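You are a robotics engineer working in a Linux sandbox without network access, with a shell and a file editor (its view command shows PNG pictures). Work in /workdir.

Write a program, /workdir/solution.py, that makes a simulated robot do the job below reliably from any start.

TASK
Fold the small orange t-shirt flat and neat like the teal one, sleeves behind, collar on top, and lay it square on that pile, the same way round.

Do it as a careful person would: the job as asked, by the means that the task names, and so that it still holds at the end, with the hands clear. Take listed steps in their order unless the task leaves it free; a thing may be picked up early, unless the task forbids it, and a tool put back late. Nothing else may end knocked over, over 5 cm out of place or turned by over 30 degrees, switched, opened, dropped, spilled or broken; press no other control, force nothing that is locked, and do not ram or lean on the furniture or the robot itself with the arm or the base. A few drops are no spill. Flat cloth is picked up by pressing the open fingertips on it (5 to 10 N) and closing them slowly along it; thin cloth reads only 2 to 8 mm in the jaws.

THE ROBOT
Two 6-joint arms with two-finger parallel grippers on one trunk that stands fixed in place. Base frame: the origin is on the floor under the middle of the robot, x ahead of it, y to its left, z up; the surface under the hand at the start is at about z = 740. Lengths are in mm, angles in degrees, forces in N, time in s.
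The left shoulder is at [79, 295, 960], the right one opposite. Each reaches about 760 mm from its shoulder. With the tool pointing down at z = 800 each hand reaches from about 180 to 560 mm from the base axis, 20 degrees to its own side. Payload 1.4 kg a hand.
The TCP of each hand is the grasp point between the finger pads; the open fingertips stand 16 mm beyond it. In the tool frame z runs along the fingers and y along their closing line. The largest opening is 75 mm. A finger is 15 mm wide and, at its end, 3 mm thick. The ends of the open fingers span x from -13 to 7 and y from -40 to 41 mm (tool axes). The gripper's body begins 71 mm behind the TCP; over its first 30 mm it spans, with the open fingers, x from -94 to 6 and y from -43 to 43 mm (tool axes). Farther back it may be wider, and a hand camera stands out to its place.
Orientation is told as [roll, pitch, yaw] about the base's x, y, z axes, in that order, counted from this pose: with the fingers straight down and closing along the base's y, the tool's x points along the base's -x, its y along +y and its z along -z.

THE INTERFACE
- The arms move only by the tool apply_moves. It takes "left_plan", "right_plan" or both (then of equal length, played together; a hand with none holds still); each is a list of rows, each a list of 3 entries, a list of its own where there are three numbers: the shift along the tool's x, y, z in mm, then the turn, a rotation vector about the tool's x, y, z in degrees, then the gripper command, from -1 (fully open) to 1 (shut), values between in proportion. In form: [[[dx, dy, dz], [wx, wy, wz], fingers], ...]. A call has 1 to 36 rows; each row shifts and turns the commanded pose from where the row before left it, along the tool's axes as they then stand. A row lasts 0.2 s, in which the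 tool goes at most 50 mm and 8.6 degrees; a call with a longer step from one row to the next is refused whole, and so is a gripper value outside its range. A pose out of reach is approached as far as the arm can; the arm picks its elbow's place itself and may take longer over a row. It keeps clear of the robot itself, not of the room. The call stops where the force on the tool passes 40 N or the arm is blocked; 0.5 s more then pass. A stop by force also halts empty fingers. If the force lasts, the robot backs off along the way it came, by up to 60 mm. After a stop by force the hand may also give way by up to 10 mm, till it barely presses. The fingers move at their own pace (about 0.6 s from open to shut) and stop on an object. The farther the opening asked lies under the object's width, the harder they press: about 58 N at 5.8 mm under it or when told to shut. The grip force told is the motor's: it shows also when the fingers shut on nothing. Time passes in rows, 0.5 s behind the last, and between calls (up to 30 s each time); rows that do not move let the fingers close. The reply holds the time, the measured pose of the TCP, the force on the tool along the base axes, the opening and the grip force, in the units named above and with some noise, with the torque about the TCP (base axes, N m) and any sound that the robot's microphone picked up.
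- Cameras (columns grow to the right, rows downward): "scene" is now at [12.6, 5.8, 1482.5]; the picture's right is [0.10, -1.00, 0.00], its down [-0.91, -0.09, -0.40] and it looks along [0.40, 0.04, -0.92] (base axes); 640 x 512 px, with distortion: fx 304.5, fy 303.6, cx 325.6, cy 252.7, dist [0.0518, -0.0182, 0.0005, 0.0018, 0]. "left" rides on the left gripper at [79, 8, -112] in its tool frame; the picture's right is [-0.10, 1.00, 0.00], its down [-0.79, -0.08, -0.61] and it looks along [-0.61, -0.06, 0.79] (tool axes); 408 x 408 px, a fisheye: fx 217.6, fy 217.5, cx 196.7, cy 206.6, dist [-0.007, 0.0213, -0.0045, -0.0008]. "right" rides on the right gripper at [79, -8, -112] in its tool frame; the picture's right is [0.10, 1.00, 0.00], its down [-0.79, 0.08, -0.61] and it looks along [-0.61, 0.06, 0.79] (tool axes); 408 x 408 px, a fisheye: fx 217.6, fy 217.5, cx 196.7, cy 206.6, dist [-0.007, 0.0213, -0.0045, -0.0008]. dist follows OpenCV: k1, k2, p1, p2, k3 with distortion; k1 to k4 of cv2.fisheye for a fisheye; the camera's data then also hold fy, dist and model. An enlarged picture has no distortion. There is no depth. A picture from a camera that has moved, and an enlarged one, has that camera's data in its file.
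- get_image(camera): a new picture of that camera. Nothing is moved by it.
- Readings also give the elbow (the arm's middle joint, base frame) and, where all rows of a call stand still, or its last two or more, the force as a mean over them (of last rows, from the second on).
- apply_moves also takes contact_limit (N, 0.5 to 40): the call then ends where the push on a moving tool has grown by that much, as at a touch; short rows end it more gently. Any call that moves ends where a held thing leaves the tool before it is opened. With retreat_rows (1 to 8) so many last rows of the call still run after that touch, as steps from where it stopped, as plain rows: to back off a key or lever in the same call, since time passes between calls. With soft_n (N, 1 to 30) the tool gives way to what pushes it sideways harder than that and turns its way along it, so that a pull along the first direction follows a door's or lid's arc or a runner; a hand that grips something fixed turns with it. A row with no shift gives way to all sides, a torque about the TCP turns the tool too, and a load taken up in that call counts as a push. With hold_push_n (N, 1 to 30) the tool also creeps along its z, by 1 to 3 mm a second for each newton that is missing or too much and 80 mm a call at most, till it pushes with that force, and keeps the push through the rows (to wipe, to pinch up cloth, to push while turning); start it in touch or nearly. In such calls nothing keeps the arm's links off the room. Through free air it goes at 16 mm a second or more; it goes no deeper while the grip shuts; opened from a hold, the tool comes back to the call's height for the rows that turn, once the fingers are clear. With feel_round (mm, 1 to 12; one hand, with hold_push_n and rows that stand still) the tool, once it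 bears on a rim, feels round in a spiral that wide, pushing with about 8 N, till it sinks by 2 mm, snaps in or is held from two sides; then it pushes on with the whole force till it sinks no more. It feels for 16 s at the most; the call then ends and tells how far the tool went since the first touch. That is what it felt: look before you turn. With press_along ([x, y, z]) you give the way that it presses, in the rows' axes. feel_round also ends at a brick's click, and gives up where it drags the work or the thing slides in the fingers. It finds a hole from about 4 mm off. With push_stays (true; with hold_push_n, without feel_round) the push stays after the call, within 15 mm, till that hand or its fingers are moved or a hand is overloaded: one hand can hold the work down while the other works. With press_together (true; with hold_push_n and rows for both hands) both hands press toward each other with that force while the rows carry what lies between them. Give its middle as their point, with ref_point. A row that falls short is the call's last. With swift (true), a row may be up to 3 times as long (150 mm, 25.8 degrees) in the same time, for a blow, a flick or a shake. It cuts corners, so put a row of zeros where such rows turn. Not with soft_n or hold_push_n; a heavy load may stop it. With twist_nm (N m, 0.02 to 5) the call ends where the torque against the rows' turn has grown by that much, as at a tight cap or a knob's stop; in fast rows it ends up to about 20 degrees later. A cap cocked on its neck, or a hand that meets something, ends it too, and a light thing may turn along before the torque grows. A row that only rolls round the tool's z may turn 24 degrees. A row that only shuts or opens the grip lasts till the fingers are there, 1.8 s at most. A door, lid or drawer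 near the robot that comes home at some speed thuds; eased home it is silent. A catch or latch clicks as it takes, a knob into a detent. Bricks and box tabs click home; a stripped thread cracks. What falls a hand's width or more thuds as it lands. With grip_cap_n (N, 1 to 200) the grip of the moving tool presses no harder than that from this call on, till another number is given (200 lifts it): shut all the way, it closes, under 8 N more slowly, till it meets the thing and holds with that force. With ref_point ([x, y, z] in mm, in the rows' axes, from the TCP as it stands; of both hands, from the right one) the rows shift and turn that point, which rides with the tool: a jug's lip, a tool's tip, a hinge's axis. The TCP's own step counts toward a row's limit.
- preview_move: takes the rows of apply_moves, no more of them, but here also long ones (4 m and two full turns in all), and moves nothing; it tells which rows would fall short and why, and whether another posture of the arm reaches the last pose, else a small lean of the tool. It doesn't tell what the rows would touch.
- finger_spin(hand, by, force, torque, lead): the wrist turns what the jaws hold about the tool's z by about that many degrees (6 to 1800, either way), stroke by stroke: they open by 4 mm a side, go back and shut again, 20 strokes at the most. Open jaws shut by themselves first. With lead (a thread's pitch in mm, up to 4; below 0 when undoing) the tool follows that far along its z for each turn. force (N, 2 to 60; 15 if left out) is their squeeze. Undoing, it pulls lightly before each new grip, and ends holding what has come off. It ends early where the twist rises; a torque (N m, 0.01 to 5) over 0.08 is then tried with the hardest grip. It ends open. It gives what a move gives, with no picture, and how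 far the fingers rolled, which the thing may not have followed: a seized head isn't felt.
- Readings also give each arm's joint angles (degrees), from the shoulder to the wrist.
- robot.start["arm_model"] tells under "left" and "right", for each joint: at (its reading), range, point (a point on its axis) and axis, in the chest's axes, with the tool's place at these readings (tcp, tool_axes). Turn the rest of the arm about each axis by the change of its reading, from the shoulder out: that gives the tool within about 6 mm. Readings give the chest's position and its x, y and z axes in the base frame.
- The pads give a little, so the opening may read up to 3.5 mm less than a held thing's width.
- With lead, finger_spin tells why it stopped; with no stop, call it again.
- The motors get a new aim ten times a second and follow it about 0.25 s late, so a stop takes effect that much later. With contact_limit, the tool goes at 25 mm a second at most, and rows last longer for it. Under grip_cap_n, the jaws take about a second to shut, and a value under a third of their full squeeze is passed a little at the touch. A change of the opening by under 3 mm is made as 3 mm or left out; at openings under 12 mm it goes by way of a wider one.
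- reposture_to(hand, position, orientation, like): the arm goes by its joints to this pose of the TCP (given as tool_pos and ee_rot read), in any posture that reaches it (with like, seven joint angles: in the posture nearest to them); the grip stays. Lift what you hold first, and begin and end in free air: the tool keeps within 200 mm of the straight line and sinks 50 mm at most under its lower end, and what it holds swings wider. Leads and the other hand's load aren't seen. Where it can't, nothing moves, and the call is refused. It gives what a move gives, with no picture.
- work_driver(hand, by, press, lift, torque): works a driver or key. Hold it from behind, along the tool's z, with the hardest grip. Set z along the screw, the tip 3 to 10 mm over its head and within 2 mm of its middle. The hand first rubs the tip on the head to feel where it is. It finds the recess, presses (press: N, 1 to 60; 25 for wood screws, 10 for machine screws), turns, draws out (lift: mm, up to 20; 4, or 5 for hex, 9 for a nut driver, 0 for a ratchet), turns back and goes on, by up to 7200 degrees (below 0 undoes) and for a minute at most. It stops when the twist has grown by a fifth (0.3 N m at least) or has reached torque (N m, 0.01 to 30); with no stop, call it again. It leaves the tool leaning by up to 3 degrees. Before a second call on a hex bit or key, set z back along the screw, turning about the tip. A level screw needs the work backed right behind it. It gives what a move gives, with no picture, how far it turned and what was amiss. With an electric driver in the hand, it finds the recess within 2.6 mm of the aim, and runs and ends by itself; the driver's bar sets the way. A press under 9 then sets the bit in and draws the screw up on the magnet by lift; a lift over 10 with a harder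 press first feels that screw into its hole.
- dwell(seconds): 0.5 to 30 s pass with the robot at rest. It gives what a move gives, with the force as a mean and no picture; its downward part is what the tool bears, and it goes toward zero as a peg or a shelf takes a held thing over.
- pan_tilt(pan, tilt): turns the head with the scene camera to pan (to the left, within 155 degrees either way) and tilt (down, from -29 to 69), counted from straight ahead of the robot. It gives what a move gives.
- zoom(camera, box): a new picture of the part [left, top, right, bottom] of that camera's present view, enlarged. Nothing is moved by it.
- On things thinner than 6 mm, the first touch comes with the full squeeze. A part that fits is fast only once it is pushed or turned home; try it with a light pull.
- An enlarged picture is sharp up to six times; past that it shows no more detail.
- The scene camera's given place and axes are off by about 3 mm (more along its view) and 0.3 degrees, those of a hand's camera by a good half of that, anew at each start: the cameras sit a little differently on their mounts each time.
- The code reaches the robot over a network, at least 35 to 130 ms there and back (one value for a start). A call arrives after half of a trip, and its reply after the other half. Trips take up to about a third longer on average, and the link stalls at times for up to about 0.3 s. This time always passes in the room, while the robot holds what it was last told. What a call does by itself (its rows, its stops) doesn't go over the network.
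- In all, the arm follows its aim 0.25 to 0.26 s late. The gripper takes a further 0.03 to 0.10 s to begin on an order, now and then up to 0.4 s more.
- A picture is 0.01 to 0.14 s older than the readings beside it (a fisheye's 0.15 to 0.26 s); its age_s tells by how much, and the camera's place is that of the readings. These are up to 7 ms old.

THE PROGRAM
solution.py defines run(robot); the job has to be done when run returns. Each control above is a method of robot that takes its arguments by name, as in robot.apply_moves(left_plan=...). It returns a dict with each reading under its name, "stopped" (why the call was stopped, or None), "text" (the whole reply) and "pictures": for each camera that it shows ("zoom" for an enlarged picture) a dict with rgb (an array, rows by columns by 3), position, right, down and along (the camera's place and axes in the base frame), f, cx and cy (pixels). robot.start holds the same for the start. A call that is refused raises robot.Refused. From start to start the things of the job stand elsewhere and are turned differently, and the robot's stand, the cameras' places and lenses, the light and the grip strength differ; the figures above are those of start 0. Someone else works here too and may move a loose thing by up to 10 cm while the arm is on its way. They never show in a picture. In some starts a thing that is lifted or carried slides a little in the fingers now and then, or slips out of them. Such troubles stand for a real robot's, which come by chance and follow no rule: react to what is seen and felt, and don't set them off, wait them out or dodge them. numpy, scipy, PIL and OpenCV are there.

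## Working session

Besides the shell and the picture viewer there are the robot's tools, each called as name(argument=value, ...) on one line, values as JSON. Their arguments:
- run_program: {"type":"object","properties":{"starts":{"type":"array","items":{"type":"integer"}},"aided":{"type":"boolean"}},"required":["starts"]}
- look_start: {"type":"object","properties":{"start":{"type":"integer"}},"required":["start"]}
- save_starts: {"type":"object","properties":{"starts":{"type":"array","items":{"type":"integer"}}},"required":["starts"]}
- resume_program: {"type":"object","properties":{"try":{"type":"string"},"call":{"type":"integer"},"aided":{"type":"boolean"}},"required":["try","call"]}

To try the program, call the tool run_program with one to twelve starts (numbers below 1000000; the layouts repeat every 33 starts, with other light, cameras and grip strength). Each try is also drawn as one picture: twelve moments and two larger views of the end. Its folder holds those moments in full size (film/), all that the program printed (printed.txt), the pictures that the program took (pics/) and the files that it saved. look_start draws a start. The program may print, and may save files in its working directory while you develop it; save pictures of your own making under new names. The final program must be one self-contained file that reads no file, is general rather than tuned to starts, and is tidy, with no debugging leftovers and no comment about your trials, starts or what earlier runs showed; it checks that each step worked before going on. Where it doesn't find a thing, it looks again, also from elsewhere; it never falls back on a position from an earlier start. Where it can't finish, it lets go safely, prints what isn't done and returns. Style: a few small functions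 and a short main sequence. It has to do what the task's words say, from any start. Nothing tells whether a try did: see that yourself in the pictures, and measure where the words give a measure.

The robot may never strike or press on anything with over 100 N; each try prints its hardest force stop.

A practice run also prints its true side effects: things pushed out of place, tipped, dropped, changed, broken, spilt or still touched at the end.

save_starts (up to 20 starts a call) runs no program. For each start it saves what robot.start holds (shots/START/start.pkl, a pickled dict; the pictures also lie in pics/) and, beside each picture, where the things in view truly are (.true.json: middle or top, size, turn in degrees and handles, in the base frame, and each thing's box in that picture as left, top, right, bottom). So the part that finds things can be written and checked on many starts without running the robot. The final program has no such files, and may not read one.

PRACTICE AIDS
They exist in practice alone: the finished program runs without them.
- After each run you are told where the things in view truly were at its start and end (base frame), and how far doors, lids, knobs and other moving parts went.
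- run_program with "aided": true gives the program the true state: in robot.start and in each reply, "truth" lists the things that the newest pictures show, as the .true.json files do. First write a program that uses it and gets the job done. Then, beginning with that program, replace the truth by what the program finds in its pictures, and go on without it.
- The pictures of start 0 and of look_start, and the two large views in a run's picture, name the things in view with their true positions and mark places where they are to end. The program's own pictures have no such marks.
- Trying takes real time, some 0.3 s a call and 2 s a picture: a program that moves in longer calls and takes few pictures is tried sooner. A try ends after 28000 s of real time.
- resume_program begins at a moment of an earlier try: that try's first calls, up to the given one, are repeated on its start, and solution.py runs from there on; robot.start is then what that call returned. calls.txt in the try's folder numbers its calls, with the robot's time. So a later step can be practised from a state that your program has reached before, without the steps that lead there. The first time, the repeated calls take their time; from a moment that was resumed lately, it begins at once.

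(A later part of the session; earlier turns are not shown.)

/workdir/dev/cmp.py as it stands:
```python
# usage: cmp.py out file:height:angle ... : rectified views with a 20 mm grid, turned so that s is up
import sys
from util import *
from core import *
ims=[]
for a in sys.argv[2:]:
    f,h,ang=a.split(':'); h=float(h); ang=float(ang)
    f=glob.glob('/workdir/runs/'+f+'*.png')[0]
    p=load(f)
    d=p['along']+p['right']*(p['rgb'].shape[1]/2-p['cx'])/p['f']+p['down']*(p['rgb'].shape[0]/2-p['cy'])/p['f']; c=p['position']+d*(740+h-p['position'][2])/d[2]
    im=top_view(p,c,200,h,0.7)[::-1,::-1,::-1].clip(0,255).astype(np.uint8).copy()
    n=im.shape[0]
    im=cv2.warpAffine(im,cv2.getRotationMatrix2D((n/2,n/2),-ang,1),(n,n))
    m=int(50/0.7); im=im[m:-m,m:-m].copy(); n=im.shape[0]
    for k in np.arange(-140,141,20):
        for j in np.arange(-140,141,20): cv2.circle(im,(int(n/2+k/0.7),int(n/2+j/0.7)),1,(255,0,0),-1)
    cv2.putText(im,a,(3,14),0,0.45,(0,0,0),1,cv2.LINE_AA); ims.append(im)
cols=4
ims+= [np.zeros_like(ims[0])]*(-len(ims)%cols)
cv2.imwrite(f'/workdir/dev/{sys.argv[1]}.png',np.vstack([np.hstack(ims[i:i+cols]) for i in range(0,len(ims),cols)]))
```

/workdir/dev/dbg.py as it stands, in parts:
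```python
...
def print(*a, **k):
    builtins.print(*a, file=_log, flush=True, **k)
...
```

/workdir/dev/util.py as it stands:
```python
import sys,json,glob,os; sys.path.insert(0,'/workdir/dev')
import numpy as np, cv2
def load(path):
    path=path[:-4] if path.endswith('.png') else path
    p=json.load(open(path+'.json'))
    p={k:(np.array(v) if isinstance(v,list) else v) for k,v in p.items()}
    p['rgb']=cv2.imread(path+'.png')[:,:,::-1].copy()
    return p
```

View /workdir/dev/a.png

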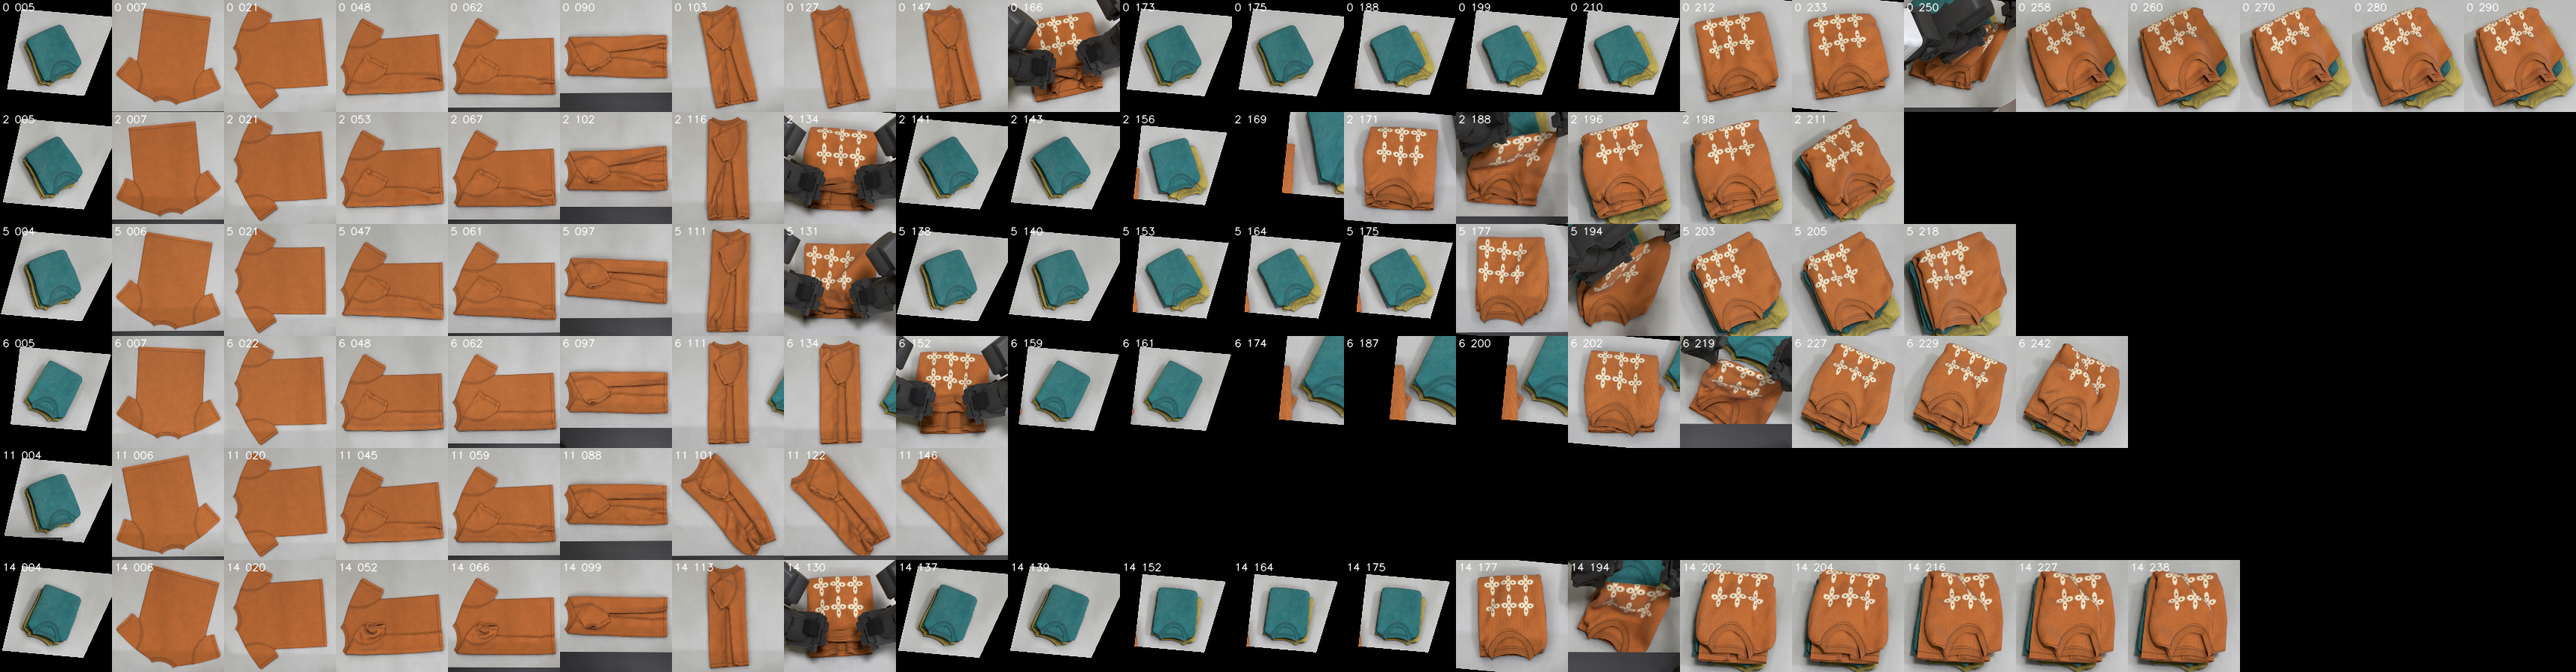

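```bash
cd /workdir/dev; for s in 16 24 25; do ls ../runs/039_start$s/pics/*zoom.png | xargs -n1 basename | tr '\n' ' '; echo; done; python3 cmp.py a 039_start0/pics/212:14:11 039_start2/pics/171:14:0 039_start5/pics/177:14:0 039_start6/pics/202:14:0 039_start14/pics/177:14:0 039_start0/pics/258:60:22 039_start2/pics/196:60:10 039_start14/pics/202:60:0
```

```text
005_zoom.png 007_zoom.png 022_zoom.png 055_zoom.png 069_zoom.png 098_zoom.png 112_zoom.png 129_zoom.png 136_zoom.png 138_zoom.png 151_zoom.png 164_zoom.png 166_zoom.png 184_zoom.png 192_zoom.png 194_zoom.png 206_zoom.png 219_zoom.png 232_zoom.png 
004_zoom.png 006_zoom.png 020_zoom.png 047_zoom.png 060_zoom.png 094_zoom.png 108_zoom.png 125_zoom.png 132_zoom.png 134_zoom.png 145_zoom.png 156_zoom.png 167_zoom.png 169_zoom.png 187_zoom.png 195_zoom.png 197_zoom.png 207_zoom.png 217_zoom.png 227_zoom.png 
004_zoom.png 006_zoom.png 021_zoom.png 054_zoom.png 068_zoom.png 102_zoom.png 116_zoom.png 139_zoom.png 161_zoom.png 178_zoom.png 184_zoom.png 186_zoom.png 197_zoom.png 208_zoom.png 219_zoom.png 221_zoom.png 239_zoom.png 247_zoom.png 249_zoom.png 261_zoom.png 273_zoom.png 283_zoom.png 
```

View /workdir/dev/a.png

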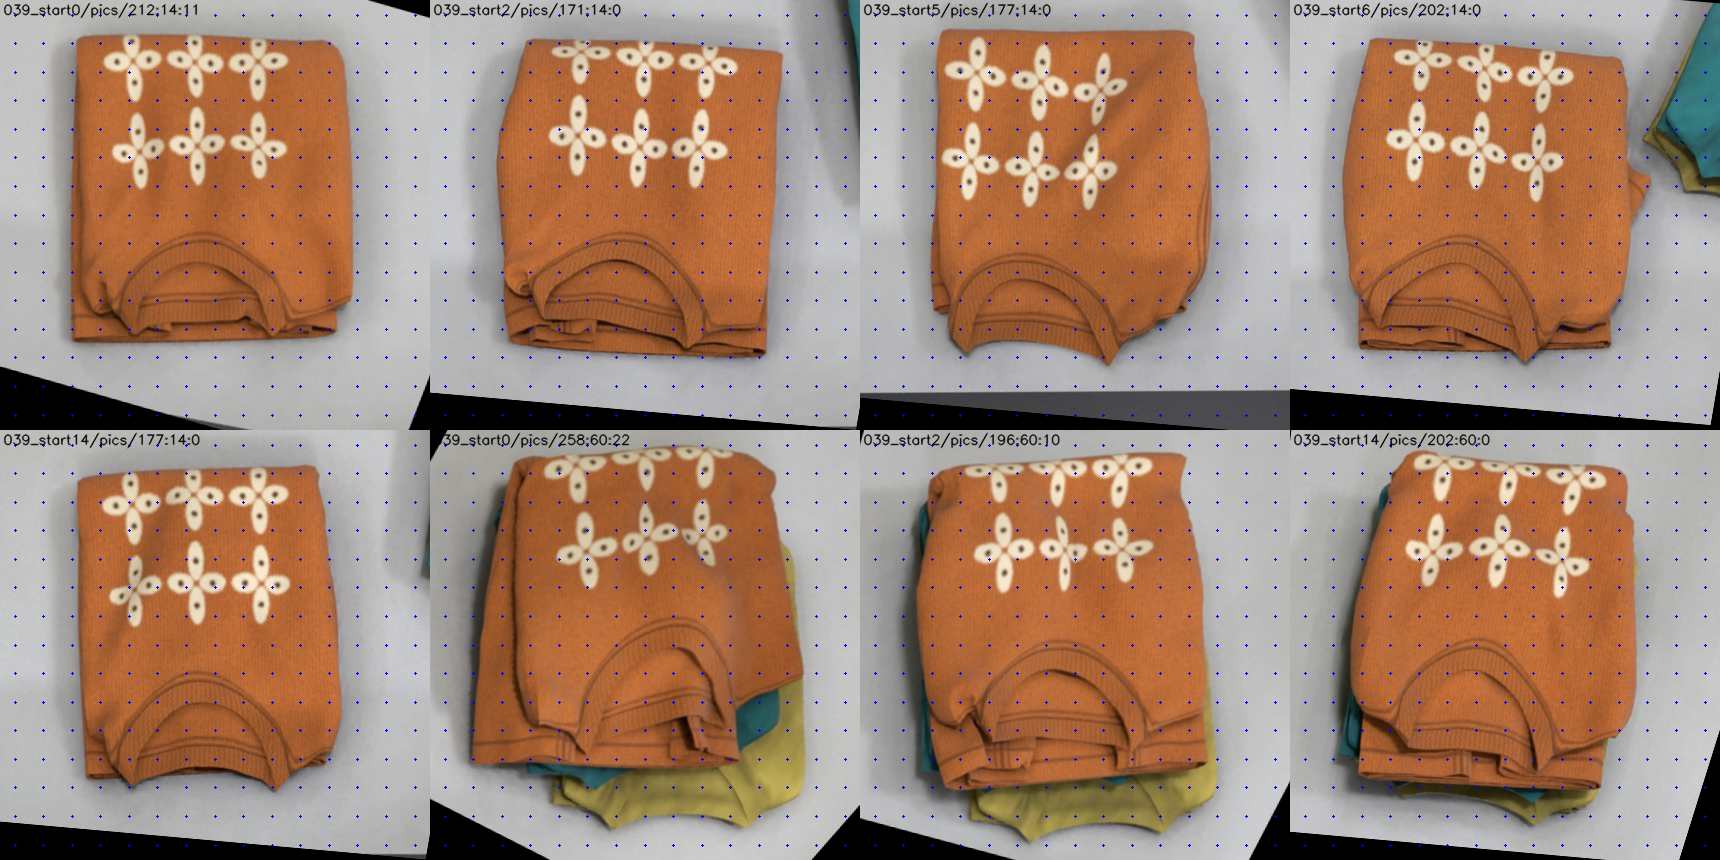

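```bash
cd /workdir/dev; grep -h -E "^(packet|LAID|teal)" ../runs/039_start{0,2,5,6,14}/log.txt | awk '/^teal/{t=$0;next}{if(t)print t;t="";print}' ; python3 -c "
import json;print(sorted([[round(x) for x in p[1:]]+[p[0]] for p in json.load(open('piles_all.json'))]))"; python3 cmp.py a 039_start16/pics/166:14:0 039_start24/pics/169:14:0 039_start25/pics/221:14:20 039_start16/pics/184:14:0 039_start16/pics/192:60:2 039_start24/pics/195:60:3 039_start5/pics/203:60:20 039_start6/pics/227:60:-20
```

```text
teal [ 454. -284.  740.] 23.8 [219. 187.]
packet [349.   2. 740.] 11.7 [215. 197.]
packet [353.  -1. 740.] 11.1 [218. 203.]
LAID [5. 9.] -2.5 [225. 231.] [-108. -105.] [116. 128.]
teal [ 449. -233.  740.] 12.6 [219. 185.]
packet [349.   2. 740.] -4.5 [220. 197.]
LAID [-1. -1.] 0.5 [229. 200.] [-116. -101.] [114. 100.]
teal [ 463. -241.  740.] 27.3 [220. 188.]
packet [321.  12. 740.] -0.4 [233. 195.]
LAID [ -0. -10.] -0.4 [229. 207.] [-115. -113.] [114.  94.]
teal [ 439. -236.  740.] -22.4 [218. 179.]
packet [351.  -4. 740.] -2.0 [221. 214.]
LAID [ 0. -0.] 1.2 [235. 215.] [-116. -108.] [117. 107.]
teal [ 455. -251.  740.] -6.9 [222. 184.]
packet [340.   1. 740.] 3.7 [227. 182.]
LAID [-2. -1.] 1.7 [232. 201.] [-120. -103.] [116.  98.]
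[[307, -510, -3, 32], [311, -457, 5, 13], [328, -395, -13, 28], [333, -455, 19, 11], [335, -469, 22, 27], [355, -374, 25, 19], [355, -295, -12, 18], [359, -361, -18, 22], [359, -329, 2, 23], [364, -412, 7, 1], [367, -294, -6, 9], [371, -511, -11, 17], [383, -424, 25, 3], [392, -375, 1, 4], [410, -393, 19, 8], [410, -361, -20, 31], [415, -405, 10, 7], [420, -565, 20, 5], [428, -560, -5, 24], [430, -481, 29, 12], [430, -476, 31, 2], [431, -339, 9, 29], [436, -395, 31, 30], [436, -288, 11, 16], [442, -287, -29, 6], [444, -491, -23, 14], [444, -333, 32, 21], [449, -390, 24, 0], [454, -433, 2, 26], [469, -318, 1, 20], [470, -477, 13, 10], [552, -340, 11, 15], [558, -482, 20, 25]]
```

View /workdir/dev/a.png

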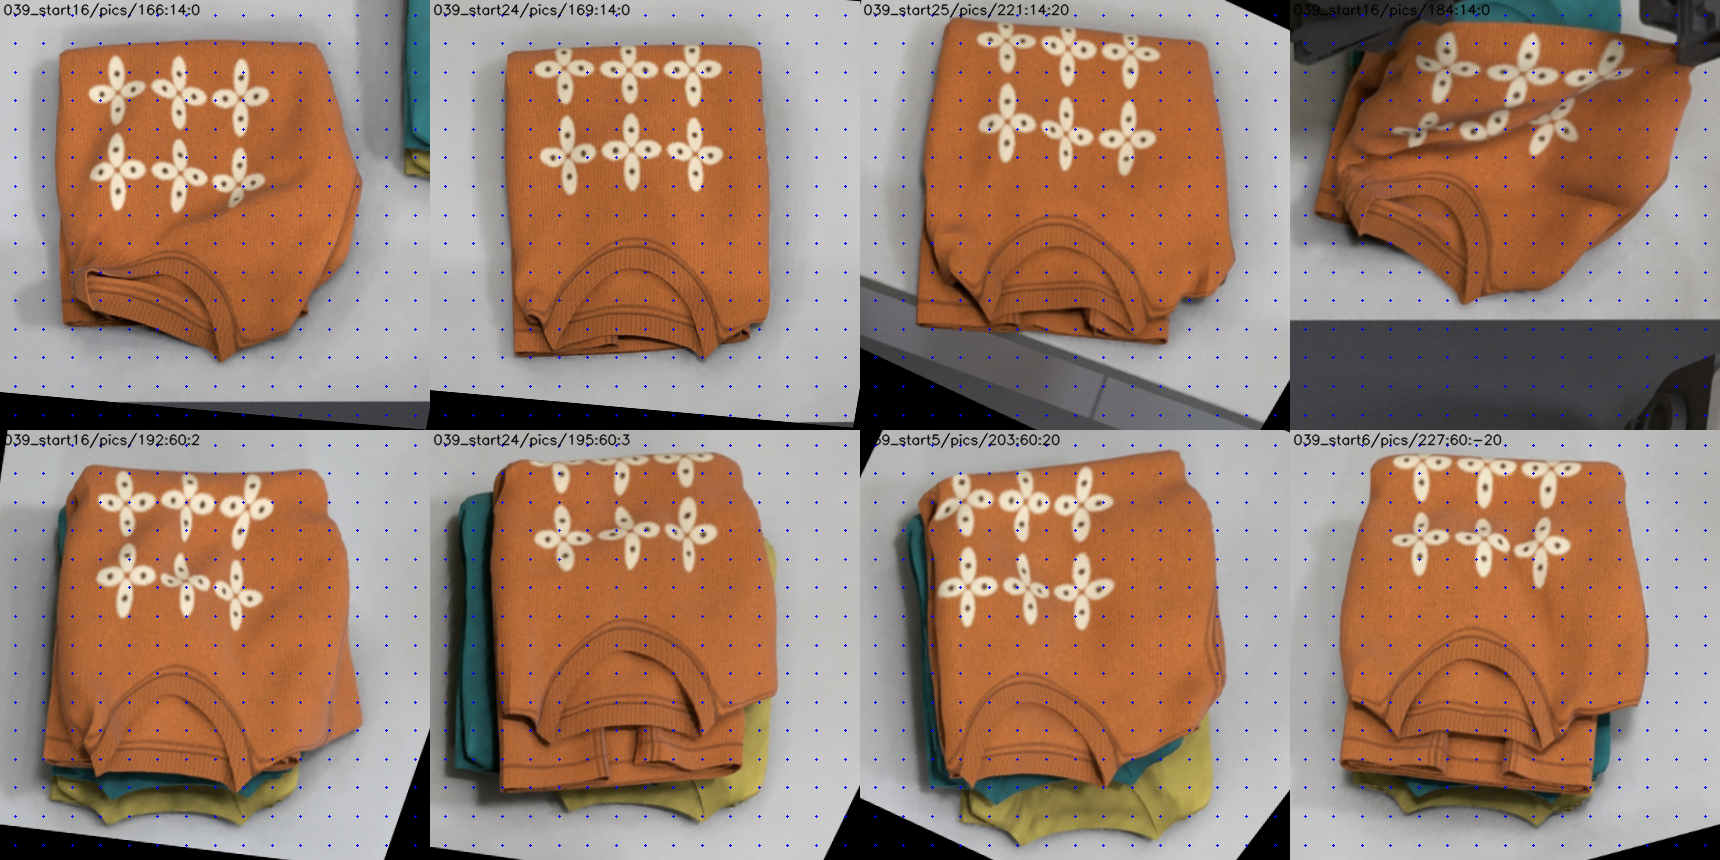

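```bash
cd /workdir; for s in 0 2 5 6 11 14; do echo "== $s"; grep -A3 "^strip" runs/039_start$s/log.txt | cut -c1-150; done; python3 - <<'E'
import json,glob,numpy as np
out=[]
for s in range(33):
    d=json.load(open(glob.glob(f'/workdir/shots/{s}/pics/*scene.true.json')[0]))
    if s==0: print(json.dumps(d)[:1500])
E
```

```text
== 0
strip frame [ 345. -190.] 89.9 v+ [92. 89.] v- [-94. -86.] ext [  5. -93.] [448.  91.]
slide t=105/484 | l [349 188 745] e[ 3 -2  7] F[0 0 1] w0.0 | r [ 345 -135  745] e[0 5 7] F[0 0 0] w0.0
slid t=109/518 | l [604  -6 747] e[ 7 -3  9] F[ 3 -2  2] w0.0 | r [267   8 745] e[-2 -1  7] F[ 0 -1  2] w0.0
radial frame [228. -17.] 11.6 v+ [94. 87.] v- [-95. -87.] ext [  2. -94.] [437.  93.]
== 2
strip frame [ 353. -182.] 91.2 v+ [91. 88.] v- [-98. -83.] ext [  4. -98.] [444.  92.]
slide t=119/584 | l [348 199 744] e[2 1 9] F[0 1 6] w0.3 | r [ 353 -129  743] e[ 1  3 10] F[0 0 5] w0.8
slid t=123/621 | l [609  -3 752] e[18  4 17] F[ 4 -1  3] w0.1 | r [270   9 744] e[ 5 -2 11] F[ 0 -2  4] w0.8
radial frame [225.   4.] 0.5 v+ [88. 86.] v- [-92. -84.] ext [  4. -92.] [444.  89.]
== 5
strip frame [ 339. -180.] 86.6 v+ [92. 85.] v- [-89. -86.] ext [ -2. -90.] [446.  91.]
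slide t=111/525 | l [365 197 744] e[ 4 -2  9] F[-2  0  4] w0.0 | r [ 346 -128  741] e[4 2 7] F[-1  0  2] w0.0
slid t=116/561 | l [607  -6 752] e[16 -2 17] F[ 4 -2  3] w0.0 | r [273  13 744] e[16  5 11] F[3 1 5] w0.0
radial frame [220.  18.] -2.1 v+ [90. 82.] v- [-88. -83.] ext [ -0. -89.] [445.  89.]
== 6
strip frame [ 340. -117.] 89.4 v+ [88. 88.] v- [-88. -87.] ext [  5. -88.] [444.  89.]
slide t=119/557 | l [347 263 743] e[3 0 8] F[-1  0  4] w0.0 | r [343 -64 743] e[ 2  3 10] F[-2  0  5] w0.0
slid t=124/590 | l [609  -6 757] e[16 -5 23] F[2 0 4] w0.0 | r [274  12 744] e[14  2 11] F[3 0 8] w0.0
radial frame [225.   9.] 0.1 v+ [86. 85.] v- [-88. -83.] ext [  2. -89.] [445.  87.]
== 11
strip frame [ 347. -187.] 89.6 v+ [85. 88.] v- [-84. -88.] ext [  2. -87.] [445.  88.]
slide t=108/534 | l [353 191 745] e[ 3 -2  7] F[0 0 2] w0.7 | r [ 348 -133  745] e[0 4 7] F[0 0 1] w0.0
slid t=113/562 | l [603  -5 748] e[ 2 -4 10] F[ 1 -1  0] w0.7 | r [268  10 746] e[1 3 8] F[ 0 -2  1] w0.0
radial frame [215. -68.] 39.4 v+ [78. 90.] v- [-66. -98.] ext [  9. -91.] [432.  99.]
== 14
strip frame [ 335. -179.] 88.8 v+ [85. 85.] v- [-85. -84.] ext [  1. -87.] [447.  87.]
slide t=111/524 | l [349 198 744] e[ 6 -3  9] F[-1  1  5] w0.3 | r [ 335 -124  743] e[-1  5  9] F[-1 -1  4] w0.0
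slid t=115/565 | l [610  -6 755] e[18 -3 20] F[ 4 -1  2] w0.3 | r [270  10 746] e[ 3  4 11] F[0 0 4] w0.0
radial frame [227.  -3.] 2.2 v+ [84. 83.] v- [-85. -81.] ext [  0. -86.] [448.  85.]
{"time_s": 0.0, "things": [{"name": "small orange t-shirt", "centre": [445.0, 68.0, 742.0], "corners": [[652.0, -129.0, 742.0], [697.0, 201.0, 742.0], [366.0, 333.0, 743.0], [297.0, -167.0, 743.0]], "top_z": 748.0, "own_corners": [[697.0, 201.0, 742.0], [652.0, -129.0, 742.0], [297.0, -167.0, 743.0], [366.0, 333.0, 743.0]], "lies_open": 1.0, "neck": [244.0, 95.0, 742.0], "box": [215, 143, 407, 295]}, {"name": "folded teal t-shirt", "centre": [449.0, -390.0, 771.0], "size": [189.0, 229.0, 21.0], "yaw": 114.0, "tilt": 0, "foot_top_z": [761.0, 782.0], "box": [442, 187, 542, 267]}, {"name": "folded yellow t-shirt", "centre": [436.0, -386.0, 750.0], "size": [189.0, 229.0, 21.0], "yaw": 112.0, "tilt": 0, "foot_top_z": [738.0, 762.0], "box": [440, 203, 536, 272]}]}
```

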